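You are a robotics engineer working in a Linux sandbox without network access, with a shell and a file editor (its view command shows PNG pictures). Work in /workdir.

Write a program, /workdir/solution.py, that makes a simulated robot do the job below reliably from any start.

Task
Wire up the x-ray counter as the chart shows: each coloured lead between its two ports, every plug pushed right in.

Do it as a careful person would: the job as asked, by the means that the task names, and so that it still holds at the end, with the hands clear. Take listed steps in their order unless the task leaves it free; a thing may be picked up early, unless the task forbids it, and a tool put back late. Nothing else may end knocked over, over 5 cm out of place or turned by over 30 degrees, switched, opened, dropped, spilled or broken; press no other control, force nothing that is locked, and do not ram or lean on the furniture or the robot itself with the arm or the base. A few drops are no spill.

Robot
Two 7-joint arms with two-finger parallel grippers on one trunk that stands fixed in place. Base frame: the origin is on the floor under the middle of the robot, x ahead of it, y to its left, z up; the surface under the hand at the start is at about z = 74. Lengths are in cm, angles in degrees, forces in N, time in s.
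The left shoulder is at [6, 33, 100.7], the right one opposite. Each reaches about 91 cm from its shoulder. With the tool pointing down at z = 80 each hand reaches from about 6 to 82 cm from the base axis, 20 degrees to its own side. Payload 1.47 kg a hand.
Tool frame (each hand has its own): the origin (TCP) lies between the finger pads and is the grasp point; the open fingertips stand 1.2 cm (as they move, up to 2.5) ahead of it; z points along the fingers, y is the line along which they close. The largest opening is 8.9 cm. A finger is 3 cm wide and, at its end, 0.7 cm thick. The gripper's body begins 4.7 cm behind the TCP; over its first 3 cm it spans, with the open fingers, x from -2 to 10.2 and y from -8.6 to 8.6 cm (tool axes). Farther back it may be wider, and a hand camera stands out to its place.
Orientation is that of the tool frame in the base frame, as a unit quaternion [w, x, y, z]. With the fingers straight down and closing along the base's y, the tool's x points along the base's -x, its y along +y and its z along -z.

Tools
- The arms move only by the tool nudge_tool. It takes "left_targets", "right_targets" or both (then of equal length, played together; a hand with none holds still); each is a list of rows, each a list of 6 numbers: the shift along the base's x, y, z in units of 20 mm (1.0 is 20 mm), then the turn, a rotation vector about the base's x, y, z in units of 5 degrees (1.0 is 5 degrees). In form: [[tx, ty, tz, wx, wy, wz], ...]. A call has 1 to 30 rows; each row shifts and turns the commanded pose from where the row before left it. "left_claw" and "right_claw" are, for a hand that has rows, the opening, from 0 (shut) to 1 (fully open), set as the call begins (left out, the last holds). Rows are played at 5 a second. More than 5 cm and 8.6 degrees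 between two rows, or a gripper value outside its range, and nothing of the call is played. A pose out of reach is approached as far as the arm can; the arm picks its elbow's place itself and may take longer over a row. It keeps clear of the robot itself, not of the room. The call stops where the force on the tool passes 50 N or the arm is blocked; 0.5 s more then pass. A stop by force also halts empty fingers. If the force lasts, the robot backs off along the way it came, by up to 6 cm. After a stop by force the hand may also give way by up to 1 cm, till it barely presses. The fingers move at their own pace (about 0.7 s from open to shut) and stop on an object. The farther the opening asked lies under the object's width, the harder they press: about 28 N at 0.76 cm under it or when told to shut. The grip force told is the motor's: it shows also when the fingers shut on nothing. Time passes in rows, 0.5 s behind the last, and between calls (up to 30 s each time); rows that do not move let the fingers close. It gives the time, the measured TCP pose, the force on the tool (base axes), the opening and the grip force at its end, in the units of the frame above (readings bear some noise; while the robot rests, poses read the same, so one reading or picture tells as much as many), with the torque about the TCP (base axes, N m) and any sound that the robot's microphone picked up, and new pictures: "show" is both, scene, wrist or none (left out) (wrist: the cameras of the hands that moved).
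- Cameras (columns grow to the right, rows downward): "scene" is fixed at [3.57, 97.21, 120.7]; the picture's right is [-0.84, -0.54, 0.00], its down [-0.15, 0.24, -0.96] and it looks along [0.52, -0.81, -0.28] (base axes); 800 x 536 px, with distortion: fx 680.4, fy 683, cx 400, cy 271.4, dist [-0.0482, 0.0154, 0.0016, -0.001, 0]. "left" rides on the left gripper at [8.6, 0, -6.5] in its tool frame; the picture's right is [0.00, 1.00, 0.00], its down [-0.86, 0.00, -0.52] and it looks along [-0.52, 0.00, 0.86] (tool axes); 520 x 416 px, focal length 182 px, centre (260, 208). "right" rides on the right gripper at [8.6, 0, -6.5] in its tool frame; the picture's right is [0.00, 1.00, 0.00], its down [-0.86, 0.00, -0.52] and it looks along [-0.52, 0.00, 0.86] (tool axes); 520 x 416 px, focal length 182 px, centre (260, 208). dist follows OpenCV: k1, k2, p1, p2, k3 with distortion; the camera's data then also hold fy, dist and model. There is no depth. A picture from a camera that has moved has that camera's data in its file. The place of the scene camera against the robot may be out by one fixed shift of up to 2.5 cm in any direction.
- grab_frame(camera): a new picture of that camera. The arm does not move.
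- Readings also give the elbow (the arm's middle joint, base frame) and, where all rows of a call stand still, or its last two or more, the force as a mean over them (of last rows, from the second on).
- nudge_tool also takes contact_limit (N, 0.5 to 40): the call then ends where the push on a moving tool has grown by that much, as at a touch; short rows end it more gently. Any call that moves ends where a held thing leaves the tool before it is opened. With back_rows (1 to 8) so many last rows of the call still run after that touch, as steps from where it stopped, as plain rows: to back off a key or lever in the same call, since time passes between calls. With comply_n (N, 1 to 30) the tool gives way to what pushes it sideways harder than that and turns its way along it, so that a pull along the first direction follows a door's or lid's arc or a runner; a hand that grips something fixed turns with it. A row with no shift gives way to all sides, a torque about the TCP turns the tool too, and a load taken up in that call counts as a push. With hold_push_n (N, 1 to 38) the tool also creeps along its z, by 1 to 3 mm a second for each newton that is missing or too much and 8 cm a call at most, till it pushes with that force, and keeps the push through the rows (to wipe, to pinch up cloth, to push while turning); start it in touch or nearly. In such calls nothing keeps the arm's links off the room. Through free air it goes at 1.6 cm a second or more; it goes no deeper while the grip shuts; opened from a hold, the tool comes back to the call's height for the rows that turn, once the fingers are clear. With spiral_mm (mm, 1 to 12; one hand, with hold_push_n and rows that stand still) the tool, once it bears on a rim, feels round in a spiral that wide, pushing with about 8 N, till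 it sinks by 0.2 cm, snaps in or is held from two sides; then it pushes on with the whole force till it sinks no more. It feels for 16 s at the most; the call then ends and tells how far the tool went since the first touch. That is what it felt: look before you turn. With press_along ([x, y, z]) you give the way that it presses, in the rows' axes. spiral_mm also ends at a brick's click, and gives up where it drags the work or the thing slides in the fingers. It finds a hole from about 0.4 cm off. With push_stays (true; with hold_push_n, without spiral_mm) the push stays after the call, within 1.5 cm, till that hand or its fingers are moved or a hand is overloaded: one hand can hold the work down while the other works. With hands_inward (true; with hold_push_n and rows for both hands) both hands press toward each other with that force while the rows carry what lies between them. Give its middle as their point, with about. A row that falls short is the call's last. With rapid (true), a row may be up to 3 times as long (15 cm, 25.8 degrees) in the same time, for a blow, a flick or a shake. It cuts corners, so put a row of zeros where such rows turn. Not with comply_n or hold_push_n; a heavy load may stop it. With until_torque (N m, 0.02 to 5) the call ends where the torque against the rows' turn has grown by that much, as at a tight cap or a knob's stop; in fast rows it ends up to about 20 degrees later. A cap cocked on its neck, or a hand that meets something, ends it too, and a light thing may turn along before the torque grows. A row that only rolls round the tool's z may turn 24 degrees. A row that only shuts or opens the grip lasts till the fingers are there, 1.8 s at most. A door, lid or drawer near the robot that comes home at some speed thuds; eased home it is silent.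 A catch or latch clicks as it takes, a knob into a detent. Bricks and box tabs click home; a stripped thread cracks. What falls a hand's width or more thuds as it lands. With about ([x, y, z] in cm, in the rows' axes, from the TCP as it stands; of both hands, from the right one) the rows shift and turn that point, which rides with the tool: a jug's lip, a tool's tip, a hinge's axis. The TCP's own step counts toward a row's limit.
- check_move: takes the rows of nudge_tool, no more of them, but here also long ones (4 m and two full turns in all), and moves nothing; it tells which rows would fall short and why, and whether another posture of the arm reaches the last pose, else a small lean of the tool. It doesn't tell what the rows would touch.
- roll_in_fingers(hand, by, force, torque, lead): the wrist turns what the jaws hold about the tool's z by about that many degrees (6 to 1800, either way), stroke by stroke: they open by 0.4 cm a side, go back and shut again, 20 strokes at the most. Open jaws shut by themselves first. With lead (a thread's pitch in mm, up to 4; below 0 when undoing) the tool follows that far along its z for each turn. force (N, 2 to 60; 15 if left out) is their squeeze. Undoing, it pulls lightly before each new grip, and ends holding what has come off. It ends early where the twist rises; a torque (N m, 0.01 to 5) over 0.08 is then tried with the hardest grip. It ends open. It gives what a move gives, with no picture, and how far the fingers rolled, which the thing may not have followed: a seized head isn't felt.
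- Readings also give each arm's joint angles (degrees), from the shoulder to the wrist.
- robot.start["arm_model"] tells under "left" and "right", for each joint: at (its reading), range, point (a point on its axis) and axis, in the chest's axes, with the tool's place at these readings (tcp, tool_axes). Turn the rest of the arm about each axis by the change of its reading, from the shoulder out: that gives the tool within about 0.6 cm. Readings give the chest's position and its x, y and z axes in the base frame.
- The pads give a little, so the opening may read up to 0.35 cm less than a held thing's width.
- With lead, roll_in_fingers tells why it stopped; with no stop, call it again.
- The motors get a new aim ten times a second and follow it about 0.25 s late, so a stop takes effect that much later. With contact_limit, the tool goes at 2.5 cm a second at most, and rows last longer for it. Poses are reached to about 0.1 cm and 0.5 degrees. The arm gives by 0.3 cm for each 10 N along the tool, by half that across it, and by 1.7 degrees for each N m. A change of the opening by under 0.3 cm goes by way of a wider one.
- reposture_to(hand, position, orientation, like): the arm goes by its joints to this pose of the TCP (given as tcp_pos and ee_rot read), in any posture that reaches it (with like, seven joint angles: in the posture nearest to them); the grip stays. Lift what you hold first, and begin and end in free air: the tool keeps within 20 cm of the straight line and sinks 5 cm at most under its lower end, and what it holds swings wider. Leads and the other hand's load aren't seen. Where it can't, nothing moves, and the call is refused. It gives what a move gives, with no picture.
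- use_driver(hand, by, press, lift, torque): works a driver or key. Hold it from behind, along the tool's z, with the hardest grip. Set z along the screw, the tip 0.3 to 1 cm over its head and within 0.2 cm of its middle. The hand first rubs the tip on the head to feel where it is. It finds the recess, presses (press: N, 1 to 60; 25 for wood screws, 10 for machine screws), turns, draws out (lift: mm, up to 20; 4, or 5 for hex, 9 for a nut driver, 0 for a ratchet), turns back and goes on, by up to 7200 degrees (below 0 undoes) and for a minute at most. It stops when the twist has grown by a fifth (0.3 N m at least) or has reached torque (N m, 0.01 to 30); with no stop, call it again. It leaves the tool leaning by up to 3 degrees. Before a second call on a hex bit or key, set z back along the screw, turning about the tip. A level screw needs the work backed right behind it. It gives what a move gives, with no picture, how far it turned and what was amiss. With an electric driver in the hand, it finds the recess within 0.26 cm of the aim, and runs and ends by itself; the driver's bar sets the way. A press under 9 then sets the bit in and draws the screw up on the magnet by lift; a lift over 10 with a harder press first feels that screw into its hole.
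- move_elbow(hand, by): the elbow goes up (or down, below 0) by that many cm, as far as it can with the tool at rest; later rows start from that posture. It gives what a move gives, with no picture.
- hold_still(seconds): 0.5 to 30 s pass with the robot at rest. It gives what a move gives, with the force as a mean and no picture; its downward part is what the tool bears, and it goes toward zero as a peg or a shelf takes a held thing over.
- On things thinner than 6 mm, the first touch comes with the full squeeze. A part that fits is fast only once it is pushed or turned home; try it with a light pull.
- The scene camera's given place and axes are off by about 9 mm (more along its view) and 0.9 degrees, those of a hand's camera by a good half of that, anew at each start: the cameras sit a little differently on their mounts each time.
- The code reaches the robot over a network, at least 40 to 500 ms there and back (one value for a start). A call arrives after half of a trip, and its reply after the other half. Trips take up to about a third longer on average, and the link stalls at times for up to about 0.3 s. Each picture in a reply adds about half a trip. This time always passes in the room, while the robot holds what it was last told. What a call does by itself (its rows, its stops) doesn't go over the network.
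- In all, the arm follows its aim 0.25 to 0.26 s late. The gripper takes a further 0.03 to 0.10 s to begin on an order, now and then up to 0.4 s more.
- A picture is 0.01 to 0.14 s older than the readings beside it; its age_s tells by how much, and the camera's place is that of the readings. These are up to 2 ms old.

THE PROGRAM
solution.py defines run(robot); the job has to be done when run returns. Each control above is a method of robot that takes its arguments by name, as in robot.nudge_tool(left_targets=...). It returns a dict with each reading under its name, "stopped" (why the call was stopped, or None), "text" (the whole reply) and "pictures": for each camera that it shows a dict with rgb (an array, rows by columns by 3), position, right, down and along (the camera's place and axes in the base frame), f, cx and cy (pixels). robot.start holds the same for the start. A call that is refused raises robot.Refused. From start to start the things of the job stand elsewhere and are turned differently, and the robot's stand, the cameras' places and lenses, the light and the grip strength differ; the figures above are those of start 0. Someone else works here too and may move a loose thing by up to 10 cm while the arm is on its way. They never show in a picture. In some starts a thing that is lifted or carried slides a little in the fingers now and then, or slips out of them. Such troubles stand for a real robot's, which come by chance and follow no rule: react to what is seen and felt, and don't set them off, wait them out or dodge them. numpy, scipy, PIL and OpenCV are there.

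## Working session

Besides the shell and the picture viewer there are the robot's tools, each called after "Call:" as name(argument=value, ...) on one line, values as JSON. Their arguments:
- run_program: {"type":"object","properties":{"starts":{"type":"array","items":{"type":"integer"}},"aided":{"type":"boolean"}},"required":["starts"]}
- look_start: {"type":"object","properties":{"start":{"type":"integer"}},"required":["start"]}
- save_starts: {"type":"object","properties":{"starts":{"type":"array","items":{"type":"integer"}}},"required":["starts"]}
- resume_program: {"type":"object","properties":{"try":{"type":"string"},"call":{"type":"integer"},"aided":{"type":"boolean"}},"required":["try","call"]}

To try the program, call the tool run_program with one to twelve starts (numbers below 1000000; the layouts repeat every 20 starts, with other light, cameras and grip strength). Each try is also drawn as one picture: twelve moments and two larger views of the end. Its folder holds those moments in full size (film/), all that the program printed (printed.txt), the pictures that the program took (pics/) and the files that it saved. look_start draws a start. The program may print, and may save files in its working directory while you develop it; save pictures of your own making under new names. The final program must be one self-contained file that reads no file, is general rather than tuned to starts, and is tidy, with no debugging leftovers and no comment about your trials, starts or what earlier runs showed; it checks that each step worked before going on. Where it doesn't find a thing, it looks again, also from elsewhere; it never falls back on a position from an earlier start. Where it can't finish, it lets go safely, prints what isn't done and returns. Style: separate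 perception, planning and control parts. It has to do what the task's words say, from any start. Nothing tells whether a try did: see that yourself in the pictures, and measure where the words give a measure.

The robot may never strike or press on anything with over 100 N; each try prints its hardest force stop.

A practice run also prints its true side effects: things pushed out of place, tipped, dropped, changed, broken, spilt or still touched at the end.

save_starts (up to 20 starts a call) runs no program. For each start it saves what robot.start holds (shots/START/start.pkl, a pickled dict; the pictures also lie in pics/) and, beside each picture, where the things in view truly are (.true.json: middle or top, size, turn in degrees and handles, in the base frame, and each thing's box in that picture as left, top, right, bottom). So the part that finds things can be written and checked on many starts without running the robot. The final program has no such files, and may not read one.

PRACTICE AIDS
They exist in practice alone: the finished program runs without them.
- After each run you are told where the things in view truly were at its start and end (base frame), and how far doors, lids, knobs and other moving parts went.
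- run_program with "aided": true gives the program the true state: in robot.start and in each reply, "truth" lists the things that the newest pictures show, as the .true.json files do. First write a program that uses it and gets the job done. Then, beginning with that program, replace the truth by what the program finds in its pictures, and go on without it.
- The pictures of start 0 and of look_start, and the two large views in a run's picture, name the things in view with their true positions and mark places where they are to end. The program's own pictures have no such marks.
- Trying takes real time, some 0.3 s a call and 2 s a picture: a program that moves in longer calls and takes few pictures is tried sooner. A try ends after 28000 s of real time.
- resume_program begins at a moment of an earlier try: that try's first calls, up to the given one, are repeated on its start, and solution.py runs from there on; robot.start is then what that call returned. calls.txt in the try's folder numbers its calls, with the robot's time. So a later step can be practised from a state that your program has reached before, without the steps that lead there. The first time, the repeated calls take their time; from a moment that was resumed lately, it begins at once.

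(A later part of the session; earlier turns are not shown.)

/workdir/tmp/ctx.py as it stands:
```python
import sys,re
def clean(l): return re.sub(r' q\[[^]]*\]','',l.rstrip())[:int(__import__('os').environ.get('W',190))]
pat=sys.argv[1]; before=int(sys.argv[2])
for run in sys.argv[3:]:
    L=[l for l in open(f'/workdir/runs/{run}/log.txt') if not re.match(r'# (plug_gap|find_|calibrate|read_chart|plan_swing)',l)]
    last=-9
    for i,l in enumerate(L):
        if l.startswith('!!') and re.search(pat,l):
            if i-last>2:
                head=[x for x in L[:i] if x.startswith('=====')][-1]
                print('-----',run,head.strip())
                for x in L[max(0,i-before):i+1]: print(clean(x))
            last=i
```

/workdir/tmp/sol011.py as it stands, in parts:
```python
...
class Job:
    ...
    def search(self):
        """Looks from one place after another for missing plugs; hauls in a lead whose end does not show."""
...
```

View /workdir/tmp/a.png

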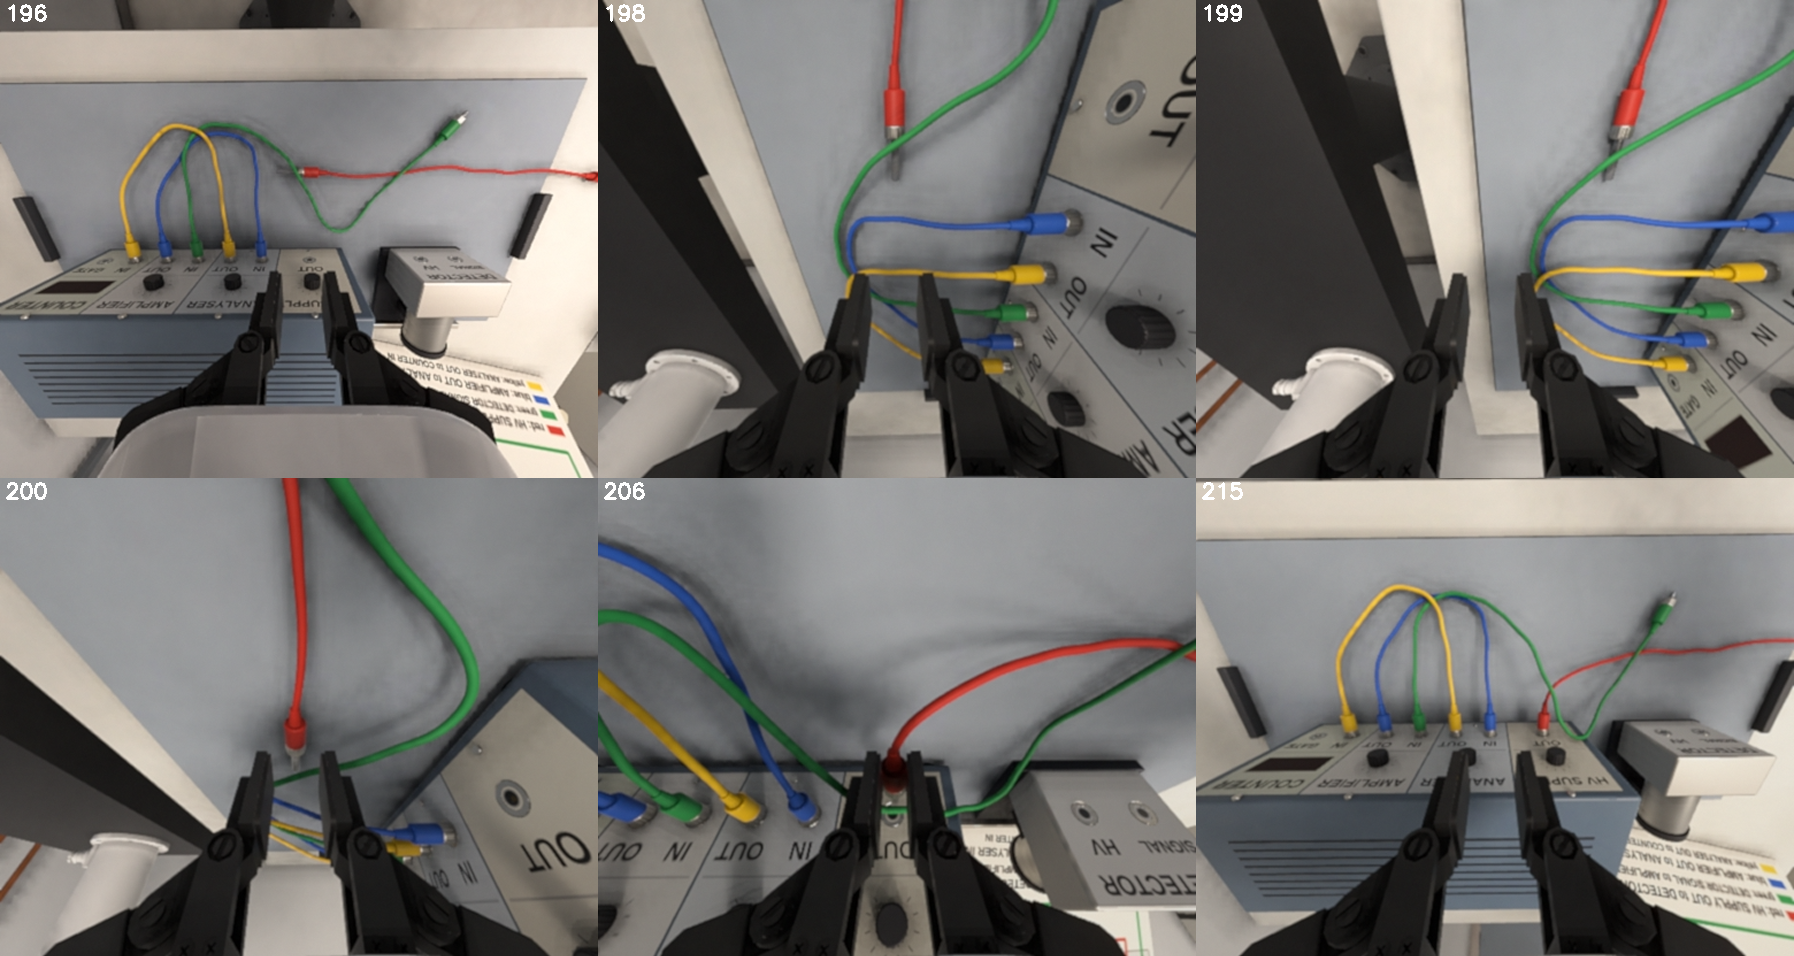

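```bash
cd /workdir && W=230 python tmp/ctx.py "50 N" 22 011_start27 | grep -v fit_plug; grep -n "50 N" runs/011_start27/log.txt | cut -c1-20
```

```text
----- 011_start27 ===== connect yellow ANALYSER OUT left y20.6
# plan_grasp open 2.5 sb 2.60 h 2.20 tilt 16.0 bite 0.63 roll 0 cost -2.83
  142 t 412.7 l n10 p[-16.47  18.25   5.93] a[114.6  16.    0.2] F[ 0.1  0.  -0.3] w2.47 g0 ey29  PIC 142
# plan_grasp open 2.5 sb 2.60 h 2.20 tilt 16.0 bite 0.63 roll 0 cost -2.83
  143 t 415.4 l n 4 p[-16.4   18.05   4.2 ] a[114.7  15.9  -0.2] F[0.3 0.  0.2] w2.47 g0 ey28
  144 t 417.4 l n 7 p[-16.38  18.05   3.  ] a[114.7  16.   -0.1] F[-0.6  0.2  0. ] w2.47 g0 ey28 {'contact_limit': 4.0}
  145 t 418.6 l n 2 p[-16.37  18.05   3.  ] a[114.6  16.1   0.2] F[ 0.2 -0.5 -0. ] w1.39 g22 ey28
  146 t 419.9 l n 4 p[-16.59  18.06   4.85] a[114.7  15.9  -0.2] F[-0.1  0.  -0.3] w1.39 g22 ey28
  147 t 421.9 l n 5 p[-16.51  18.13  10.48] a[114.7  15.9  -0.2] F[ 0.1 -0.3  0.1] w1.39 g22 ey30
  148 t 428.1 l n27 p[-5.79  2.19  7.27] a[ 2.7 16.3 -0. ] F[ 0.3 -0.3  0.1] w1.39 g22 ey25  PIC 148
        truth-believed [ 0.01 -0.02  0.03] tilt 90 believed pitch 0.2
# sits_as_gripped True d 0.09 -0.05 1.5 px 0.5 agree 0.96
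# port_shift ANALYSER OUT [0.04 0.   0.  ]
  149 t 429.8 l n 4 p[-4.28  2.14  7.29] a[ 2.9 16.   0.1] F[ 0.5 -0.2  0.2] w1.39 g22 ey25
  150 t 432.2 l n13 p[-3.43  2.22  7.31] a[ 2.9 16.  -0.1] F[ 0.7 -0.8 -0.9] w1.39 g22 ey25 {'contact_limit': 4.0}  ['stopped in row 9 (left hand): TOUCH']
  151 t 435.2 l n12 p[-2.07  2.11  7.45] a[ 2.5 14.6  0.7] F[-14.2   2.5   0.1] w1.39 g21 ey25 {'hold_push_n': 20.0}  ['heard: snap']
  152 t 436.8 l n 5 p[-2.09  2.12  7.43] a[ 2.7 15.1  0.3] F[-10.7   1.5  -0.2] w1.39 g21 ey25
  153 t 438.4 l n 5 p[-2.11  2.14  7.44] a[ 2.8 15.8 -0. ] F[-2.7 -0.4 -2.1] w1.39 g22 ey25
  154 t 439.6 l n 2 p[-2.11  1.98  7.6 ] a[ 2.7 16.  -0. ] F[-3.5 -1.1 -0.5] w2.46 g0 ey25
  155 t 441.2 l n 6 p[-2.79  2.45  9.57] a[ 2.5 15.1 -0.1] F[ -0.1  -1.8 -19. ] w2.49 g0 ey26   ['stopped in row 6 (left hand): the force on the tool passed its limit at 50 N (the readings are from after the stop); the commanded p
  156 t 442.8 l n 4 p[-2.3   1.91  7.44] a[ 2.6 15.6  0.2] F[-3.5  0.2  1.1] w2.49 g0 ey24
!! connect HITCH the left hand was stopped in row 6 (left hand): the force on the tool passed its limit at 50 N (the readings are from after the stop)
311:  155 t 441.2 l 
313:!! connect HITCH
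```

```bash
cd /workdir && for r in runs/011_*; do echo "$r: $(grep -E "hold_push_n': 20" $r/log.txt | sed -E 's/.*p\[ *([-0-9.]+) +([-0-9.]+).*F\[ *([-0-9.]+).* g([0-9]+) .*20.0\}(.*)/\1@\2(\3,\5)/' | sed -E "s/ +\['heard: snap'\]/S/; s/ +//g" | tr '\n' ' ' | cut -c1-260)"; done
```

```text
runs/011_start20: -2.45@-2.1(-16.4,S) -2.19@-6.29(-15.1,S) -2.53@-10.62(-17.1,S) -2.57@2.14(-15.5,S) -2.32@6.28(-15.6,S) -2.7@12.77(-12.4,) -2.2@27.69(-11.6,S) -2.37@32.31(-16.9,S) 
runs/011_start21: -2.58@-2.14(-16.5,S) -2.57@-6.3(-16.8,S) -2.49@-10.64(-17.1,S) -2.42@2.05(-15.7,S) -2.55@6.31(-15.7,S) -2.53@12.79(-11.8,S) -2.62@27.66(-10.6,) -2.12@32.4(-18.4,S) 
runs/011_start22: -2.44@-2.19(-16.3,S) -2.56@-6.32(-16.8,S) -2.46@-10.7(-19.4,) -2.49@27.67(-15.6,S) -2.09@32.4(-15.8,S) -2.37@6.33(-15.8,S) -2.53@2.11(-15.7,S) -2.41@12.92(-12.5,S) 
runs/011_start24: -2.36@-2.23(-19.5,) -2.52@-6.3(-16.8,S) -2.59@-10.66(-17.4,S) -2.62@1.95(-15.8,S) -2.62@6.35(-16.6,S) -2.54@12.79(-12.1,S) -2.42@27.72(-15.5,S) -2.48@32.35(-17.3,S) 
runs/011_start25: -2.4@-2.14(-16.3,S) -2.5@-6.35(-16.6,S) -2.41@-10.59(-19.2,S) -2.4@2.08(-16.5,S) -2.41@6.3(-16.5,S) -2.7@12.76(-12.8,) 
runs/011_start26: -2.03@-6.33(-15.,S) -2.02@-10.62(-14.7,S) -1.96@2.09(-14.7,S) -2.3@6.3(-15.6,S) -2.24@12.8(-11.3,S) -2.14@27.71(-11.8,S) -1.8@32.11(-18.3,) -2.08@-2.1(-14.4,S) 
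runs/011_start27: -2.04@-2.14(-14.5,S) -2.18@-6.35(-15.3,S) -2.01@-10.65(-14.8,S) -2.07@2.11(-14.2,S) -2.16@6.34(-14.5,S) -2.26@27.59(-13.9,S) -1.92@32.14(-14.4,S) -2.39@12.96(-15.6,S) 
runs/011_start29: -2.46@-2.09(-16.6,S) -2.47@-6.31(-16.4,S) -2.35@-10.76(-19.1,S) -2.53@2.1(-16.3,S) -2.52@6.31(-16.8,S) -2.48@12.85(-12.4,S) -2.39@27.66(-12.7,S) -2.28@32.32(-19.4,) 
runs/011_start31: -2.49@-2.1(-16.6,S) -2.48@-6.29(-19.,) -2.38@-10.65(-16.8,S) -2.52@2.02(-16.4,S) -2.55@6.26(-16.4,S) -2.64@12.75(-12.8,S) -2.37@32.14(-20.,) 
runs/011_start33: -2.62@-2.17(-16.8,S) -2.57@-6.45(-19.5,) -2.44@-10.75(-19.6,) -2.5@2.08(-16.1,S) -2.48@6.34(-15.6,S) -3.05@12.75(-12.2,S) -2.13@27.67(-11.6,S) -2.14@32.3(-16.9,S) 
runs/011_start36: -2.56@-2.08(-16.3,S) -2.36@-6.26(-15.9,S) -2.45@-10.58(-17.4,S) -2.24@2.08(-15.7,S) -2.25@6.35(-15.7,S) -2.51@12.84(-12.2,S) -2.43@27.7(-12.2,S) -2.43@32.3(-16.,S) 
runs/011_start38: -2.49@-2.16(-19.5,) -2.37@-6.36(-16.6,S) -2.47@-10.68(-16.2,S) -2.56@2.09(-15.6,S) -2.53@6.31(-16.,S) -2.39@12.75(-11.9,S) -2.38@27.68(-11.9,S) -2.46@32.27(-16.6,S) 
```

```bash
cd /workdir && grep -E '^=====|find_loose_plugs green|PIC' runs/011_start26/log.txt | sed -E 's/ q\[[^]]*\]//' | cut -c1-130 | sed -n 8,52p
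```

```text
   10 t  34.5 l n10 p[-4.04 12.35 20.63] a[0. 8. 0.] F[0.  0.2 0.2] w2.47 g0 ey34  PIC 010 
   11 t  40.1 l n12 p[ 6.71 36.97 38.05] a[12.5 41.9  0.1] F[0.4 0.4 0.1] w2.47 g0 ey45  PIC 011 
===== search 
   12 t  44.8 l n11 p[-4.49 20.16 21.39] a[ 0.1 -9.6 -0.2] F[-0.1 -0.2 -0.3] w2.47 g0 ey35  PIC 012 
# find_loose_plugs green (-17.16,40.34,0.70) y90 p0.0
   14 t  56.0 r n10 p[-4.74 -1.99 21.17] a[  0.2 -10.1  -0.1] F[ 0.2  0.3 -0.2] w2.48 g0 ey-32  PIC 014 
# find_loose_plugs green (-17.16,-22.19,0.70) y-90 p0.0
===== drag red left 17.0
   16 t  69.1 l n 9 p[-9.59 44.79 11.31] a[90.2  0.4  0.2] F[ 0.2  0.2 -0.3] w2.47 g0 ey41  PIC 016 
   17 t  72.1 l n 6 p[-0.68 44.7  11.24] a[90.2 -0.  -0.2] F[ 0.6 -0.3 -0.1] w2.47 g0 ey37  PIC 017 
   18 t  76.5 l n10 p[-9.86 35.1   5.96] a[90.4 15.9  0.2] F[ 0.4 -0.  -0.4] w2.47 g0 ey35  PIC 018 
===== put_down 54.9
   29 t 103.5 l n15 p[-4.67 35.11 21.05] a[ 14.6 -10.1   0. ] F[-0.2 -0.1  0.2] w1.97 g0 ey44  PIC 029 
# find_loose_plugs green (-17.18,40.30,0.70) y90 p0.0
===== drag green left 12.0
   30 t 111.9 l n14 p[-17.16  47.14  11.15] a[90.  -0.2  0. ] F[-0.1  0.3 -0.4] w2.50 g0 ey41  PIC 030 
# find_loose_plugs green (-17.15,40.25,0.70) y90 p0.0
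   31 t 114.9 l n 6 p[-8.18 47.11 11.48] a[90.4  0.2 -0.1] F[ 0.3 -0.1 -0.1] w2.50 g0 ey41  PIC 031 
   32 t 119.4 l n10 p[-17.11  37.66   5.89] a[90.1 16.  -0.1] F[ 0.2  0.  -0.2] w2.50 g0 ey40  PIC 032 
===== put_down 52.3
   42 t 144.5 l n16 p[-4.32 20.92 21.23] a[ 0.1 -9.9  0.2] F[ 0.1 -0.4  0.3] w2.00 g0 ey36  PIC 042 
# find_loose_plugs green (-22.62,-9.34,-0.10) y-99 p0.0; (-16.13,52.65,-0.10) y92 p0.0
===== drag blue left 8.0
   43 t 154.4 l n16 p[-6.07 29.72 11.09] a[90.  -0.1 -0.2] F[-0.1  0.   0.2] w2.49 g0 ey39  PIC 043 
   44 t 157.4 l n 6 p[-15.06  29.65  11.27] a[90.  -0.   0.3] F[-0.5  0.2  0. ] w2.49 g0 ey45  PIC 044 
   45 t 161.9 l n10 p[-6.55 20.24  6.15] a[90.  15.9 -5. ] F[ 0.1 -0.1 -0.5] w1.99 g0 ey29  PIC 045 
===== put_down 30.8
   55 t 186.5 l n16 p[-4.48 10.93 21.26] a[  0.3 -10.    0. ] F[-0.1 -0.1  0.2] w2.02 g0 ey29  PIC 055 
# find_loose_plugs green (-22.59,-9.32,-0.10) y-99 p0.0
===== connect green AMPLIFIER IN right y-9.3
   57 t 197.8 r n11 p[-23.17 -13.05  10.47] a[-98.3   0.1  -0.1] F[-0.3  0.4  0. ] w2.48 g0 ey-44  PIC 057 
# find_loose_plugs green (-22.63,-9.28,-0.10) y-98 p0.0
   58 t 200.8 r n 6 p[-14.56 -17.31  10.27] a[-98.3  -0.    0.2] F[ 0.5 -0.3  0.5] w2.48 g0 ey-37  PIC 058 
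   59 t 205.0 r n10 p[-22.41  -6.67   4.94] a[-98.   15.8  -0.2] F[ 0.1 -0.1 -0.2] w2.48 g0 ey-32  PIC 059 
===== recover 
   66 t 221.5 r n17 p[-10.24  -0.02  21.09] a[ 0.2 21.9 -0.3] F[ 0.  -0.1  0. ] w2.50 g0 ey-38  PIC 066 
   67 t 224.2 r n 8 p[-4.55 -6.87 21.15] a[ 0.4 -9.6  0.3] F[-0.  -0.3 -0. ] w2.50 g0 ey-34  PIC 067 
# find_loose_plugs green (-22.44,-9.34,-0.10) y-97 p0.0
===== connect green AMPLIFIER IN right y-9.3
   68 t 232.8 r n17 p[-22.83 -13.18  10.41] a[-96.6  -0.3   0.1] F[-0.2 -0.  -0.2] w2.50 g0 ey-42  PIC 068 
# find_loose_plugs green (-22.48,-9.37,-0.10) y-96 p0.0
   69 t 235.8 r n 6 p[-14.2  -17.23  10.37] a[-96.1   0.2  -0.3] F[ 0.8 -0.4 -0.1] w2.50 g0 ey-36  PIC 069 
   70 t 240.0 r n10 p[-22.13  -6.75   5.09] a[-96.3  15.8  -0.1] F[ 0.3  0.3 -0.3] w2.50 g0 ey-32  PIC 070 
===== recover 
   77 t 256.1 r n17 p[-10.47   0.23  20.94] a[ 0.2 21.9 -0. ] F[0.  0.  0.1] w2.49 g0 ey-38  PIC 077 
```

```bash
cd /workdir && n=$(grep -n "50 N" runs/011_start25/log.txt | head -1 | cut -d: -f1); sed -n "$((n-12)),$((n+6))p" runs/011_start25/log.txt | sed -E 's/ q\[[^]]*\]//' | cut -c1-330; grep -n -i -E "hardest|force" runs/011_start25/printed.txt | head -3; grep -n -B1 -A1 "50 N" runs/011_start25/calls.txt | cut -c1-400 | head
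```

```text
# find_loose_plugs green (-17.17,50.42,-0.10) y93 p0.0
===== connect red DETECTOR HV left y49.5
  273 t 822.8 l n12 p[-13.3  56.3  10.7] a[95.8 -0.1 -0.1] F[0.3 0.4 0. ] w2.46 g0 ey36  PIC 273 
# find_loose_plugs red (-12.60,49.51,-0.10) y97 p0.0
  274 t 825.7 l n 6 p[-4.26 57.43 10.52] a[96.8  0.3  0.1] F[ 0.4 -0.1  0.1] w2.46 g0 ey36  PIC 274 
# fit_plug red flat=False (-12.59,49.44,-0.23) y96 p-7.7 [0.95 0.95] T[ 0.05 -0.    0.04] tilt 82
# plan_grasp open 2.5 sb 3.20 h 2.59 tilt 16.0 bite 0.24 roll -0 cost 1.47
  275 t 829.6 l n10 p[-12.42  47.03   5.86] a[96.5  8.  -0.1] F[ 0.2 -0.1 -0.3] w2.46 g0 ey35  PIC 275 
# fit_plug red flat=False (-12.56,49.48,-0.14) y95 p-5.1 [0.94 0.94 0.9 ] T[ 0.04 -0.04 -0.02] tilt 82
# plan_grasp open 2.5 sb 3.20 h 2.69 tilt 16.0 bite 0.14 roll 0 cost 1.75
  276 t 832.3 l n 4 p[-12.24  46.62   3.93] a[95.  10.9  0. ] F[0.6 0.1 0.1] w2.46 g0 ey35   
  277 t 834.2 l n 6 p[-12.23  46.45   2.89] a[95.5 10.9 -0. ] F[ 0.2 -0.2  0.1] w2.46 g0 ey35 {'contact_limit': 4.0}  
  278 t 835.6 l n 2 p[-11.85  46.41   3.58] a[95.3 10.9 -0.4] F[-1.8 -0.8  3.9] w0.00 g0 ey35   ['stopped in row 2 (left hand): the force on the tool passed its limit at 50 N (the readings are from after the stop); the commanded pose is now the measured one']
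  279 t 841.6 l n 2 p[-11.86  46.44   3.64] a[95.3 10.8 -0.4] F[-0.  0. -0.] w0.00 g0 ey35   
  280 t 843.1 l n 4 p[-12.31  46.74   4.72] a[95.4 11.1  0.2] F[-0.4 -0.1  0.3] w0.00 g0 ey34   
!! pick_up HITCH the fingers did not shut on the red plug alone
!! connect HITCH the fingers did not shut on the red plug alone
===== recover 
  281 t 849.1 l n 2 p[-12.31  46.74   4.71] a[95.4 11.1  0.2] F[ 0.1 -0.1  0. ] w0.00 g0 ey34   
```

```bash
cd /workdir && for r in runs/011_*; do awk -v r=$r '/^===== haul/{p=1;print r,$0;next} /^=====/{p=0} p&&(/plan_haul|contact_limit|HITCH/||/ n 2 /)' $r/log.txt | sed -E 's/ q\[[^]]*\]//; s/ ey-?[0-9]+//; s/\{.contact_limit.: /L/; s/stopped in row//' | cut -c1-150; done | head -120
```

```text
runs/011_start22 ===== haul yellow
# plan_haul yellow n28 end [-16.32  18.61   0.7 ] (-13.81,10.63,2.57) y-74 p0.0 -> (-11.00,12.87,3.10) y-90 p0.0
# plan_haul yellow n29 end [-16.32  18.61   0.7 ] (-14.08,11.51,2.57) y-74 p0.0 -> (-11.00,13.97,3.10) y-90 p0.0
  157 t 457.3 l n12 p[-14.    11.43   2.95] a[105.6  -0.    0. ] F[-0.6  1.   2.3] w2.01 g0 L4.0}  [' 11 (left hand): TOUCH']
  158 t 458.7 l n 2 p[-14.    11.43   2.95] a[105.6  -0.1   0.1] F[0.2 0.  0.1] w0.36 g28   
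  159 t 465.3 l n23 p[-10.93  13.9    3.83] a[90.   0.2  0.2] F[-0.7 -1.2 -0.3] w0.36 g28 L5.0}  [' 21 (left hand): TOUCH']
  160 t 466.5 l n 2 p[-10.96  13.92   3.82] a[90.   0.2  0.2] F[ 0.2  0.1 -0. ] w1.96 g0   
runs/011_start22 ===== haul red
# plan_haul red n35 end [-13.74   9.78   0.7 ] (-13.71,12.32,2.57) y-93 p0.0 -> (-11.00,10.16,3.10) y-90 p0.0
# plan_haul red n31 end [-13.74   9.78   0.7 ] (-13.69,13.39,2.57) y-93 p0.0 -> (-11.00,11.24,3.10) y-90 p0.0
  300 t 887.2 l n12 p[-13.68  13.3    2.95] a[87.1 -0.1 -0.2] F[-1.   2.1  6.5] w1.96 g0 L4.0}  [' 12 (left hand): TOUCH']
  301 t 888.5 l n 2 p[-13.64  13.35   3.02] a[87.2 -0.2 -0.2] F[-0.3  0.5  1.8] w0.00 g22   
!! haul HITCH the fingers did not shut on the red cable alone
runs/011_start25 ===== haul red
# plan_haul red n34 end [-9.4  48.21 -0.1 ] (-9.37,41.53,2.57) y-87 p0.0 -> (-11.00,41.53,3.10) y-90 p0.0
# plan_haul red n20 end [-9.4  48.21 -0.1 ] (-9.53,41.55,2.57) y-87 p0.0 -> (-11.00,41.55,3.10) y-90 p0.0
  244 t 741.8 l n13 p[-9.55 41.69  2.52] a[92.9 -0.2  0.2] F[0.1 0.  0.3] w1.96 g0 L4.0}  
  245 t 743.1 l n 2 p[-9.55 41.68  2.52] a[92.8 -0.1  0.2] F[-0.2  0.1  0.2] w0.33 g28   
  246 t 749.3 l n20 p[-11.08  41.47   3.22] a[90.2  0.1 -0.4] F[ 0.   0.2 -0.2] w0.33 g28 L5.0}  
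  247 t 750.7 l n 2 p[-11.08  41.47   3.22] a[90.2 -0.  -0.3] F[-0.   0.1 -0. ] w2.05 g0   
runs/011_start25 ===== haul red
# plan_haul red n33 end [-12.43  47.73  -0.1 ] (-12.21,45.85,2.57) y-85 p0.0 -> (-11.00,46.82,3.10) y-90 p0.0
# plan_haul red n17 end [-12.43  47.73  -0.1 ] (-12.31,45.76,2.57) y-85 p0.0 -> (-11.00,46.80,3.10) y-90 p0.0
  267 t 805.4 l n12 p[-12.22  45.68   2.74] a[94.8  0.1 -0.1] F[ 0.4  0.1 -0.1] w1.95 g0 L4.0}  
  268 t 806.7 l n 2 p[-12.22  45.68   2.75] a[94.8  0.1 -0.1] F[-0.  -0.1  0.2] w1.33 g28   
!! haul HITCH the fingers did not shut on the red cable alone
runs/011_start25 ===== haul green
# plan_haul green n28 end [-17.02  48.63  -0.1 ] (-16.31,41.21,2.57) y-84 p0.0 -> (-11.00,45.46,3.10) y-90 p0.0
# plan_haul green n21 end [-17.02  48.63  -0.1 ] (-16.53,42.43,2.57) y-83 p0.0 -> (-11.00,46.85,3.10) y-90 p0.0
  325 t1000.4 l n12 p[-16.64  42.41   2.63] a[97.5 -0.  -0.3] F[0.2 0.4 0.1] w0.00 g0 L4.0}  
  326 t1006.5 l n 2 p[-16.64  42.41   2.64] a[97.5 -0.  -0.3] F[0.1 0.1 0.1] w0.00 g0   
!! haul HITCH the fingers did not shut on the green cable alone
runs/011_start25 ===== haul red
# plan_haul red n36 end [-14.57  47.14  -0.1 ] (-14.23,44.90,2.57) y-82 p0.0 -> (-11.00,47.49,3.10) y-90 p0.0
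# plan_haul red n17 end [-14.57  47.14  -0.1 ] (-14.28,44.73,2.57) y-80 p0.0 -> (-11.00,47.36,3.10) y-90 p0.0
  371 t1172.8 l n13 p[-14.2   44.74   2.5 ] a[99.7 -0.2  0. ] F[-0.1 -0.2  0.1] w0.00 g0 L4.0}  
  372 t1178.7 l n 2 p[-14.2   44.74   2.51] a[99.7 -0.2  0. ] F[0.  0.1 0.1] w0.00 g0   
!! haul HITCH the fingers did not shut on the red cable alone
runs/011_start25 ===== haul green
# plan_haul green n26 end [-17.02  48.63  -0.1 ] (-16.44,42.14,2.57) y-83 p0.0 -> (-11.00,46.49,3.10) y-90 p0.0
# plan_haul green n19 end [-17.02  48.63  -0.1 ] (-16.56,42.42,2.57) y-83 p0.0 -> (-11.00,46.86,3.10) y-90 p0.0
  429 t1389.5 l n13 p[-16.49  42.41   2.62] a[97.4  0.   0.2] F[ 0.1 -0.4  0.2] w0.00 g0 L4.0}  
  430 t1395.4 l n 2 p[-16.48  42.41   2.63] a[97.4  0.   0.2] F[-0.  -0.   0.1] w0.00 g0   
!! haul HITCH the fingers did not shut on the green cable alone
runs/011_start25 ===== haul red
# plan_haul red n34 end [-14.56  47.14  -0.1 ] (-14.26,44.82,2.57) y-80 p0.0 -> (-11.00,47.43,3.10) y-90 p0.0
# plan_haul red n18 end [-14.56  47.14  -0.1 ] (-14.27,44.68,2.57) y-81 p0.0 -> (-11.00,47.30,3.10) y-90 p0.0
  476 t1557.5 l n13 p[-14.32  44.69   2.64] a[99.2  0.2 -0. ] F[ 0.1  0.2 -0.1] w0.00 g0 L4.0}  
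  477 t1563.5 l n 2 p[-14.32  44.69   2.65] a[99.2  0.1 -0.1] F[-0.   0.  -0.1] w0.00 g0   
!! haul HITCH the fingers did not shut on the red cable alone
runs/011_start25 ===== haul green
# plan_haul green n29 end [-17.02  48.6   -0.1 ] (-16.90,47.16,1.77) y-86 p0.0 -> (-11.00,48.00,3.10) y-90 p0.0
# plan_haul green n17 end [-17.02  48.6   -0.1 ] (-17.00,46.93,1.77) y-85 p0.0 -> (-11.00,48.00,3.10) y-90 p0.0
  499 t1641.6 l n12 p[-17.11  47.02   2.02] a[95.1  0.3 -0. ] F[ 0.1 -0.2 -0.2] w0.00 g0 L4.0}  
  500 t1647.6 l n 2 p[-17.11  47.02   2.02] a[95.1  0.3 -0. ] F[-0. -0.  0.] w0.00 g0   
!! haul HITCH the fingers did not shut on the green cable alone
runs/011_start26 ===== haul green
# plan_haul green n31 end [-22.24  -7.65  -0.1 ] (-21.96,-5.65,1.77) y-96 p0.0 -> (-11.00,-14.42,3.10) y-90 p0.0
# plan_haul green n21 end [-22.24  -7.65  -0.1 ] (-22.07,-5.66,1.77) y-95 p0.0 -> (-11.00,-14.51,3.10) y-90 p0.0
   94 t 326.4 r n13 p[-21.98  -5.64   2.53] a[-274.8    0.    -0.2] F[ 0.5 -0.2  0.6] w2.00 g0 L4.0}  [' 11 (right hand): TOUCH']
   95 t 328.0 r n 2 p[-22.05  -5.67   2.53] a[-274.8   -0.1    0.1] F[-2.1  0.1  1.4] w1.16 g23   
!! haul HITCH the fingers did not shut on the green cable alone
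runs/011_start26 ===== haul green
# plan_haul green n25 end [-22.28  -7.04  -0.1 ] (-21.81,-4.50,1.77) y-96 p0.0 -> (-11.00,-13.15,3.10) y-90 p0.0
# plan_haul green n18 end [-22.28  -7.04  -0.1 ] (-21.87,-4.40,1.77) y-95 p0.0 -> (-11.00,-13.09,3.10) y-90 p0.0
  265 t 850.1 r n13 p[-22.02  -4.31   2.54] a[-274.6    0.2    0. ] F[-0.5 -0.9  1.8] w2.00 g0 L4.0}  [' 12 (right hand): TOUCH']
  266 t 851.5 r n 2 p[-21.95  -4.2    2.68] a[-274.6    0.2    0. ] F[0.4 0.8 2.6] w0.00 g18   
!! haul HITCH the fingers did not shut on the green cable alone
runs/011_start27 ===== haul red
# plan_haul red n33 end [-17.29  12.91   0.68] (-16.79,21.63,2.57) y-96 p0.0 -> (-11.00,16.99,3.10) y-90 p0.0
# plan_haul red n31 end [-17.29  12.91   0.68] (-16.66,21.63,2.57) y-95 p0.0 -> (-11.00,17.10,3.10) y-90 p0.0
  260 t 705.5 l n13 p[-16.74  21.59   2.54] a[88.1  0.2  0.4] F[0.2 0.5 0.8] w2.01 g0 L4.0}  [' 13 (left hand): TOUCH']
  261 t 706.7 l n 2 p[-16.76  21.59   2.53] a[88.1  0.2  0.4] F[ 0.  -0.1  0.2] w0.41 g21   
  262 t 710.4 l n28 p[-15.73  21.09   7.62] a[89.2  0.2  0.1] F[0.3 0.2 0.2] w0.41 g22 L5.0}  [' 11 (left hand): TOUCH']
  263 t 712.0 l n 2 p[-15.81  21.06   7.62] a[89.2  0.2  0.1] F[ 0.  -0.1 -0.3] w2.00 g0   
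runs/011_start27 ===== haul green
# plan_haul green n37 end [-15.14  47.97  -0.1 ] (-15.13,45.96,2.57) y-90 p0.0 -> (-11.00,48.00,3.10) y-90 p0.0
# plan_haul green n18 end [-15.14  47.97  -0.1 ] (-15.16,45.91,2.57) y-89 p0.0 -> (-11.00,48.00,3.10) y-90 p0.0
  325 t 881.6 l n13 p[-14.98  46.04   2.58] a[94.   0.   0.2] F[ 0.3 -0.2 -0. ] w2.01 g0 L4.0}  
  326 t 882.8 l n 2 p[-14.98  46.04   2.57] a[94.   0.   0.2] F[-0.2 -0.2  0. ] w1.34 g22   
!! haul HITCH the fingers did not shut on the green cable alone
runs/011_start27 ===== haul red
# plan_haul red n56 end [-8.64  9.82  0.68] (-10.09,11.02,2.57) y139 p0.0 -> (-11.00,11.02,3.10) y139 p0.0
# plan_haul red n22 end [-8.64  9.82  0.68] (-10.17,11.06,2.57) y137 p0.0 -> (-11.00,11.06,3.10) y137 p0.0
  422 t1127.6 l n13 p[-10.08  11.09   2.57] a[-40.4   0.4   0.2] F[0.2 0.1 0.3] w2.03 g0 L4.0}  
  423 t1128.8 l n 2 p[-10.08  11.09   2.58] a[-40.4   0.4   0.2] F[-0.   0.   0.2] w1.42 g22   
!! haul HITCH the fingers did not shut on the red cable alone
runs/011_start31 ===== haul red
# plan_haul red n36 end [-11.41  48.22  -0.1 ] (-11.32,46.51,1.77) y-84 p0.0 -> (-11.00,46.76,3.10) y-90 p0.0
# plan_haul red n15 end [-11.41  48.22  -0.1 ] (-11.26,45.46,2.57) y-89 p0.0 -> (-11.00,45.66,3.10) y-90 p0.0
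  235 t 697.2 l n12 p[-11.16  45.52   2.61] a[90.9 -0.2 -0.5] F[ 0.1 -0.3  0.1] w2.01 g0 L4.0}  
  236 t 698.5 l n 2 p[-11.05  45.54   2.71] a[91.  -0.  -0.6] F[ 0.5 -0.1  1.2] w0.47 g26   
  237 t 704.2 l n19 p[-11.14  45.66   3.01] a[90.  -0.   0.3] F[-0.3 -0.6  1.1] w0.42 g26 L5.0}  
  238 t 705.5 l n 2 p[-11.13  45.66   3.01] a[90.  -0.   0.3] F[0. 0. 0.] w2.00 g0   
runs/011_start31 ===== haul red
# plan_haul red n39 end [-11.24  48.19  -0.1 ] (-11.17,46.51,1.77) y-86 p0.0 -> (-11.00,46.65,3.10) y-90 p0.0
# plan_haul red n15 end [-11.24  48.19  -0.1 ] (-11.11,45.37,2.57) y-91 p0.0 -> (-11.00,45.46,3.10) y-90 p0.0
  245 t 726.5 l n12 p[-11.05  45.38   2.67] a[88.9 -0.1  0.2] F[-0.   0.2 -0.2] w2.00 g0 L4.0}  
  246 t 727.8 l n 2 p[-11.    45.36   2.71] a[88.9 -0.   0.2] F[ 0.2 -0.2  1. ] w0.45 g26   
  247 t 733.4 l n19 p[-10.96  45.46   3.07] a[89.8 -0.1  0.2] F[ 0.1 -0.3  0.3] w0.40 g26 L5.0}  
  248 t 734.7 l n 2 p[-10.95  45.46   3.07] a[89.8 -0.1  0.2] F[ 0.3  0.2 -0.2] w2.00 g0   
runs/011_start31 ===== haul red
# plan_haul red n39 end [-12.83  47.48  -0.1 ] (-12.60,45.51,2.57) y-84 p0.0 -> (-11.00,46.79,3.10) y-90 p0.0
# plan_haul red n14 end [-12.83  47.48  -0.1 ] (-12.64,45.49,2.57) y-87 p0.0 -> (-11.00,46.81,3.10) y-90 p0.0
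  312 t 912.4 l n12 p[-12.65  45.34   2.71] a[93.   0.1  0.1] F[ 0.1 -0.1  0.3] w1.96 g0 L4.0}  
  313 t 913.6 l n 2 p[-12.65  45.34   2.7 ] a[93.   0.1  0.1] F[ 0.2 -0.2 -0.4] w1.39 g28   
!! haul HITCH the fingers did not shut on the red cable alone
runs/011_start31 ===== haul red
# plan_haul red n38 end [-12.78  47.37  -0.1 ] (-12.60,45.55,2.57) y-86 p0.0 -> (-11.00,46.83,3.10) y-90 p0.0
# plan_haul red n14 end [-12.78  47.37  -0.1 ] (-12.61,45.56,2.57) y-87 p0.0 -> (-11.00,46.85,3.10) y-90 p0.0
  361 t1038.0 l n12 p[-12.57  45.57   2.83] a[92.8 -0.3  0. ] F[ 0.   0.  -0.1] w2.02 g0 L4.0}  
  362 t1039.3 l n 2 p[-12.57  45.57   2.83] a[92.8 -0.4 -0.1] F[-0.2  0.3 -0.3] w1.39 g28   
!! haul HITCH the fingers did not shut on the red cable alone
```

```bash
cd /workdir && cat > tmp/t2.py <<'E'
import re,glob,numpy as np
from collections import Counter
def bite(sb,h,t):
    t=np.radians(t); x=-sb+2.5*np.sin(t); z=h-2.5*np.cos(t); half=1.55*np.cos(t)
    a,b=max(x-half,-2.8)+.3,min(x+half,0)-.3
    return max(-(z+np.tan(t)*(q-x)) for q in (a,b))
rows=[]
for f in sorted(glob.glob('runs/011_*/log.txt')):
    L=open(f).read().split('\n')
    for i,l in enumerate(L):
        if "'contact_limit': 4.0" in l and any('plan_grasp' in x for x in L[i-6:i]) and ' n 2 ' in L[i+1]:
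            g=[x for x in L[i-6:i] if 'plan_grasp' in x][-1]
            m=re.search(r'open ([\d.]+) sb ([\d.]+) h ([\d.]+) tilt ([-\d.]+) bite ([-\d.]+) roll ([-\d]+)',g)
            if not m: continue
            o,sb,h,t,b,r=map(float,m.groups()); w=float(re.search(r' w([\d.]+)',L[i+1]).group(1))
            if 'start25' in f and w==0 and i>570: continue
            j=i+1
            while not (L[j].startswith('===== ') and 'put_down' not in L[j]) : j+=1
            hs=[x.split('HITCH')[1][-28:] for x in L[i:j] if 'HITCH' in x]
            rows.append((round(bite(sb,h,t),2),sb,t,abs(r),w,'TOUCH' in l,hs[0] if hs else '',f[14:16]))
rows.sort()
for r in rows:
    if r[0]<0.33 or r[5] or r[6] or not 1.3<r[4]<1.46: print(r)
print(len(rows))
E
python tmp/t2.py
```

```text
(np.float64(-0.29), 3.2, 16.0, 0.0, 0.0, False, 't shut on the red plug alone', '25')
(np.float64(-0.23), 3.2, 16.0, 0.0, 0.0, False, 'shut on the green plug alone', '27')
(np.float64(-0.22), 3.2, 16.0, 0.0, 0.0, False, 't shut on the red plug alone', '31')
(np.float64(-0.22), 3.2, 16.0, 0.0, 1.33, False, '', '31')
(np.float64(-0.15), 2.6, 16.0, 0.0, 1.28, False, '', '27')
(np.float64(-0.15), 3.2, 16.0, 0.0, 1.26, True, 'the held thing left the tool', '27')
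(np.float64(-0.12), 2.6, 16.0, 17.0, 1.26, False, 'the held thing left the tool', '31')
(np.float64(-0.12), 3.2, 16.0, 0.0, 1.35, False, '', '31')
(np.float64(-0.11), 2.6, 16.0, 0.0, 1.32, False, '', '27')
(np.float64(-0.1), 3.2, 16.0, 0.0, 1.33, True, '', '27')
(np.float64(-0.09), 2.6, 16.0, 0.0, 1.37, False, 'the held thing left the tool', '38')
(np.float64(-0.09), 3.2, 6.0, 0.0, 1.35, False, '', '25')
(np.float64(-0.08), 3.2, 6.0, 0.0, 0.02, False, 't shut on the red plug alone', '36')
(np.float64(-0.08), 3.2, 16.0, 0.0, 1.34, False, '', '31')
(np.float64(-0.08), 3.2, 16.0, 0.0, 1.37, True, '', '31')
(np.float64(-0.06), 3.2, 16.0, 0.0, 1.35, False, '', '31')
(np.float64(-0.06), 3.2, 16.0, 0.0, 1.36, False, '', '31')
(np.float64(-0.04), 2.6, 16.0, 0.0, 0.0, False, 'hut on the yellow plug alone', '20')
(np.float64(-0.04), 2.6, 16.0, 0.0, 0.02, False, 'hut on the yellow plug alone', '22')
(np.float64(-0.04), 2.6, 16.0, 0.0, 1.2, False, '', '33')
(np.float64(-0.04), 2.6, 16.0, 0.0, 1.27, False, '', '27')
(np.float64(-0.04), 2.6, 16.0, 0.0, 1.28, False, '', '21')
(np.float64(-0.04), 2.6, 16.0, 0.0, 1.28, False, '', '22')
(np.float64(-0.04), 2.6, 16.0, 0.0, 1.35, False, '', '22')
(np.float64(-0.04), 2.6, 16.0, 0.0, 1.35, False, '', '27')
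(np.float64(-0.04), 2.6, 16.0, 0.0, 1.38, False, '', '27')
(np.float64(0.05), 2.6, 16.0, 0.0, 1.37, False, '', '25')
(np.float64(0.13), 2.0, 16.0, 0.0, 1.34, False, '', '20')
(np.float64(0.13), 2.0, 16.0, 0.0, 1.36, False, '', '29')
(np.float64(0.13), 2.0, 16.0, 0.0, 1.39, False, '', '31')
(np.float64(0.13), 2.0, 16.0, 0.0, 1.4, False, '', '36')
(np.float64(0.13), 2.0, 16.0, 0.0, 1.41, False, '', '24')
(np.float64(0.13), 2.0, 16.0, 0.0, 1.41, False, '', '27')
(np.float64(0.2), 2.6, 16.0, 5.0, 1.35, False, '', '24')
(np.float64(0.2), 3.2, 16.0, 0.0, 1.4, False, '', '22')
(np.float64(0.22), 2.6, 16.0, 5.0, 1.35, False, '', '25')
(np.float64(0.22), 2.6, 16.0, 5.0, 1.35, False, '', '36')
(np.float64(0.22), 2.6, 16.0, 5.0, 1.38, False, '', '20')
(np.float64(0.22), 2.6, 16.0, 5.0, 1.38, False, '', '27')
(np.float64(0.22), 2.6, 16.0, 5.0, 1.38, True, '', '31')
(np.float64(0.22), 2.6, 16.0, 5.0, 1.39, False, '', '26')
(np.float64(0.22), 2.6, 16.0, 5.0, 1.4, False, '', '21')
(np.float64(0.22), 2.6, 16.0, 5.0, 1.4, False, '', '22')
(np.float64(0.22), 2.6, 16.0, 5.0, 1.4, False, '', '29')
(np.float64(0.22), 2.6, 16.0, 5.0, 1.41, False, '', '33')
(np.float64(0.22), 2.6, 16.0, 5.0, 1.42, False, '', '24')
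(np.float64(0.22), 2.6, 16.0, 5.0, 1.42, False, '', '38')
(np.float64(0.23), 2.6, 16.0, 0.0, 1.4, False, '', '25')
(np.float64(0.26), 2.6, 16.0, 0.0, 1.41, False, '', '33')
(np.float64(0.27), 2.6, 16.0, 0.0, 1.38, True, '', '31')
(np.float64(0.27), 2.6, 16.0, 3.0, 1.4, False, '', '36')
(np.float64(0.27), 2.6, 16.0, 3.0, 1.41, False, '', '29')
(np.float64(0.28), 2.6, 16.0, 3.0, 1.4, False, '', '22')
(np.float64(0.28), 2.6, 16.0, 3.0, 1.41, False, '', '20')
(np.float64(0.29), 2.6, 32.0, 5.0, 1.36, False, 'plug has slid in the fingers', '33')
(np.float64(0.29), 2.6, 32.0, 5.0, 1.37, False, 'plug has slid in the fingers', '25')
(np.float64(0.29), 2.6, 32.0, 5.0, 1.4, True, 'plug has slid in the fingers', '36')
(np.float64(0.29), 2.6, 32.0, 5.0, 1.41, False, 'plug has slid in the fingers', '27')
(np.float64(0.31), 1.4, 16.0, 8.0, 1.39, False, '', '31')
(np.float64(0.31), 2.6, 16.0, 0.0, 1.41, False, '', '36')
(np.float64(0.33), 2.6, 16.0, 0.0, 1.33, False, 'plug has slid in the fingers', '22')
(np.float64(0.36), 2.6, 16.0, 0.0, 1.35, False, 'plug has slid in the fingers', '22')
(np.float64(0.37), 2.6, 16.0, 0.0, 0.0, True, 'shut on the green plug alone', '26')
(np.float64(0.37), 2.6, 16.0, 0.0, 0.0, True, 'shut on the green plug alone', '26')
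(np.float64(0.37), 2.6, 16.0, 0.0, 0.0, True, 'shut on the green plug alone', '26')
(np.float64(0.37), 2.6, 16.0, 0.0, 0.0, True, 'shut on the green plug alone', '26')
(np.float64(0.37), 2.6, 16.0, 0.0, 0.0, True, 'shut on the green plug alone', '26')
(np.float64(0.37), 2.6, 16.0, 0.0, 0.0, True, 'shut on the green plug alone', '26')
(np.float64(0.37), 2.6, 16.0, 0.0, 0.01, True, 'shut on the green plug alone', '26')
(np.float64(0.37), 2.6, 16.0, 0.0, 1.32, False, 'plug has slid in the fingers', '22')
(np.float64(0.37), 2.6, 16.0, 0.0, 1.33, True, '', '29')
(np.float64(0.37), 2.6, 16.0, 0.0, 1.34, True, '', '21')
(np.float64(0.37), 2.6, 16.0, 0.0, 1.34, True, 'the held thing left the tool', '27')
(np.float64(0.37), 2.6, 16.0, 0.0, 1.35, True, '', '27')
(np.float64(0.37), 2.6, 16.0, 0.0, 1.36, False, 'plug has slid in the fingers', '27')
(np.float64(0.37), 2.6, 16.0, 0.0, 1.36, True, '', '21')
(np.float64(0.37), 2.6, 16.0, 0.0, 1.36, True, '', '24')
(np.float64(0.37), 2.6, 16.0, 0.0, 1.37, True, 'plug has slid in the fingers', '33')
(np.float64(0.37), 2.6, 16.0, 0.0, 1.38, True, '', '21')
(np.float64(0.37), 2.6, 16.0, 0.0, 1.39, False, 'ngs are from after the stop)', '27')
(np.float64(0.37), 2.6, 16.0, 0.0, 1.39, True, '', '27')
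(np.float64(0.37), 2.6, 16.0, 0.0, 1.39, True, '', '27')
(np.float64(0.37), 2.6, 16.0, 0.0, 1.39, True, '', '31')
(np.float64(0.37), 2.6, 16.0, 0.0, 1.4, True, '', '27')
(np.float64(0.37), 2.6, 16.0, 0.0, 1.4, True, '', '29')
(np.float64(0.37), 2.6, 16.0, 0.0, 1.41, True, '', '20')
(np.float64(0.37), 2.6, 16.0, 0.0, 1.41, True, '', '29')
(np.float64(0.37), 2.6, 16.0, 0.0, 1.42, False, 'plug has slid in the fingers', '25')
(np.float64(0.37), 2.6, 16.0, 0.0, 1.43, True, '', '25')
(np.float64(0.37), 2.6, 16.0, 0.0, 1.44, True, '', '22')
(np.float64(0.37), 2.6, 16.0, 0.0, 1.55, False, 'plug has slid in the fingers', '33')
(np.float64(0.37), 2.6, 16.0, 0.0, 1.56, False, 'hut on the yellow plug alone', '25')
(np.float64(0.4), 2.6, 16.0, 0.0, 0.0, False, 't shut on the red plug alone', '22')
(np.float64(0.54), 1.4, 16.0, 0.0, 1.39, True, '', '31')
189
```

```bash
cd /workdir && W=170 python tmp/ctx.py "pick_up HITCH.*red plug alone" 14 011_start22;  W=170 python tmp/ctx.py "left the tool" 12 011_start22
```

```text
----- 011_start22 ===== connect red HV SUPPLY OUT right y10.3
===== connect red HV SUPPLY OUT right y10.3
  270 t 797.8 r n19 p[-16.96   3.91  11.38] a[-115.4   -0.3    0. ] F[ 0.   0.1 -0. ] w2.47 g0 ey-32  PIC 270
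  271 t 800.5 r n 6 p[-25.16   8.41  11.46] a[-115.5    0.2   -0.1] F[-0.2 -0.1  0. ] w2.47 g0 ey-32  PIC 271
# fit_plug red flat=False (-14.02,10.28,0.84) y-116 p1.5 [0.93 0.93] T[ 0.09 -0.09 -0.11] tilt 90
# fit_plug red flat=True (-13.99,10.27,0.70) y-116 p0.0 [0.93 0.93] T[ 0.06 -0.08  0.01] tilt 90
# plan_grasp open 2.5 sb 2.60 h 2.20 tilt 16.0 bite 0.63 roll 0 cost -2.89
  272 t 804.7 r n10 p[-12.96  12.37   5.61] a[-116.    16.     0.2] F[-0.   0.5 -0.2] w2.47 g0 ey-21  PIC 272
# fit_plug red flat=False (-13.97,10.28,0.81) y-114 p-0.9 [0.91 0.93 0.91] T[-0.04 -0.2  -0.11] tilt 90
# plan_grasp open 2.5 sb 2.60 h 2.17 tilt 16.0 bite 0.66 roll 0 cost -2.98
  273 t 807.1 r n 3 p[-12.95  12.65   4.22] a[-114.1   15.     0. ] F[ 0.2  0.5 -0.2] w2.47 g0 ey-21
  274 t 809.1 r n 7 p[-12.99  12.65   3.19] a[-114.3   14.9    0.1] F[ 0.  -0.3  0.8] w2.47 g0 ey-21 {'contact_limit': 4.0}
  275 t 810.6 r n 2 p[-12.84  12.93   3.65] a[-113.9   14.9   -0.1] F[0.1 0.1 7.1] w0.00 g22 ey-21
  276 t 812.6 r n 2 p[-12.84  12.95   3.68] a[-113.9   14.9   -0.1] F[-0.   0.1 -0. ] w2.50 g0 ey-21
  277 t 814.1 r n 4 p[-12.94  12.22   4.52] a[-114.3   15.6   -0.1] F[-0.2 -0.2  0.1] w2.50 g0 ey-21
!! pick_up HITCH the fingers did not shut on the red plug alone
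----- 011_start22 ===== put_down 9.4
  286 t 842.2 r n 2 p[-13.26  11.9    3.  ] a[-108.1   16.3   -0. ] F[ 0.2 -0.   0.3] w1.32 g28 ey-20
  287 t 843.7 r n 4 p[-13.44  11.9    4.86] a[-108.1   16.     0.3] F[-0.1 -0.1 -0. ] w1.32 g28 ey-21
  288 t 845.7 r n 5 p[-13.46  11.77  10.48] a[-108.1   16.     0.3] F[-0.1 -0.2  0.2] w1.32 g28 ey-23
  289 t 851.8 r n26 p[-7.47 12.87  7.35] a[ 0.2 16.3 -0.1] F[-0.4 -0.2 -0.4] w1.32 g28 ey-25  PIC 289
        truth-believed [ 0.5   0.06 -0.04] tilt 89 believed pitch 0.0
# sits_as_gripped False d 0.40 -0.13 1.6 px 3.5 agree 0.95
!! connect HITCH the red plug has slid in the fingers
===== recover
===== put_down 9.4
# plan_resting_place (-14.50,9.36,0.70) y-108 p0.0
  290 t 854.7 r n 4 p[-7.48 12.66 10.35] a[ 0.2 16.1 -0.3] F[-0.3  0.  -0.2] w1.32 g28 ey-26
  291 t 860.6 r n26 p[-13.74  12.     4.73] a[-107.9   16.7    0.1] F[ 1.2  1.6 -1.3] w0.03 g23 ey-20   ['stopped in row 26 (right hand): the held thing left the tool; th
!! put_down HITCH the right hand was stopped in row 26 (right hand): the held thing left the tool
```

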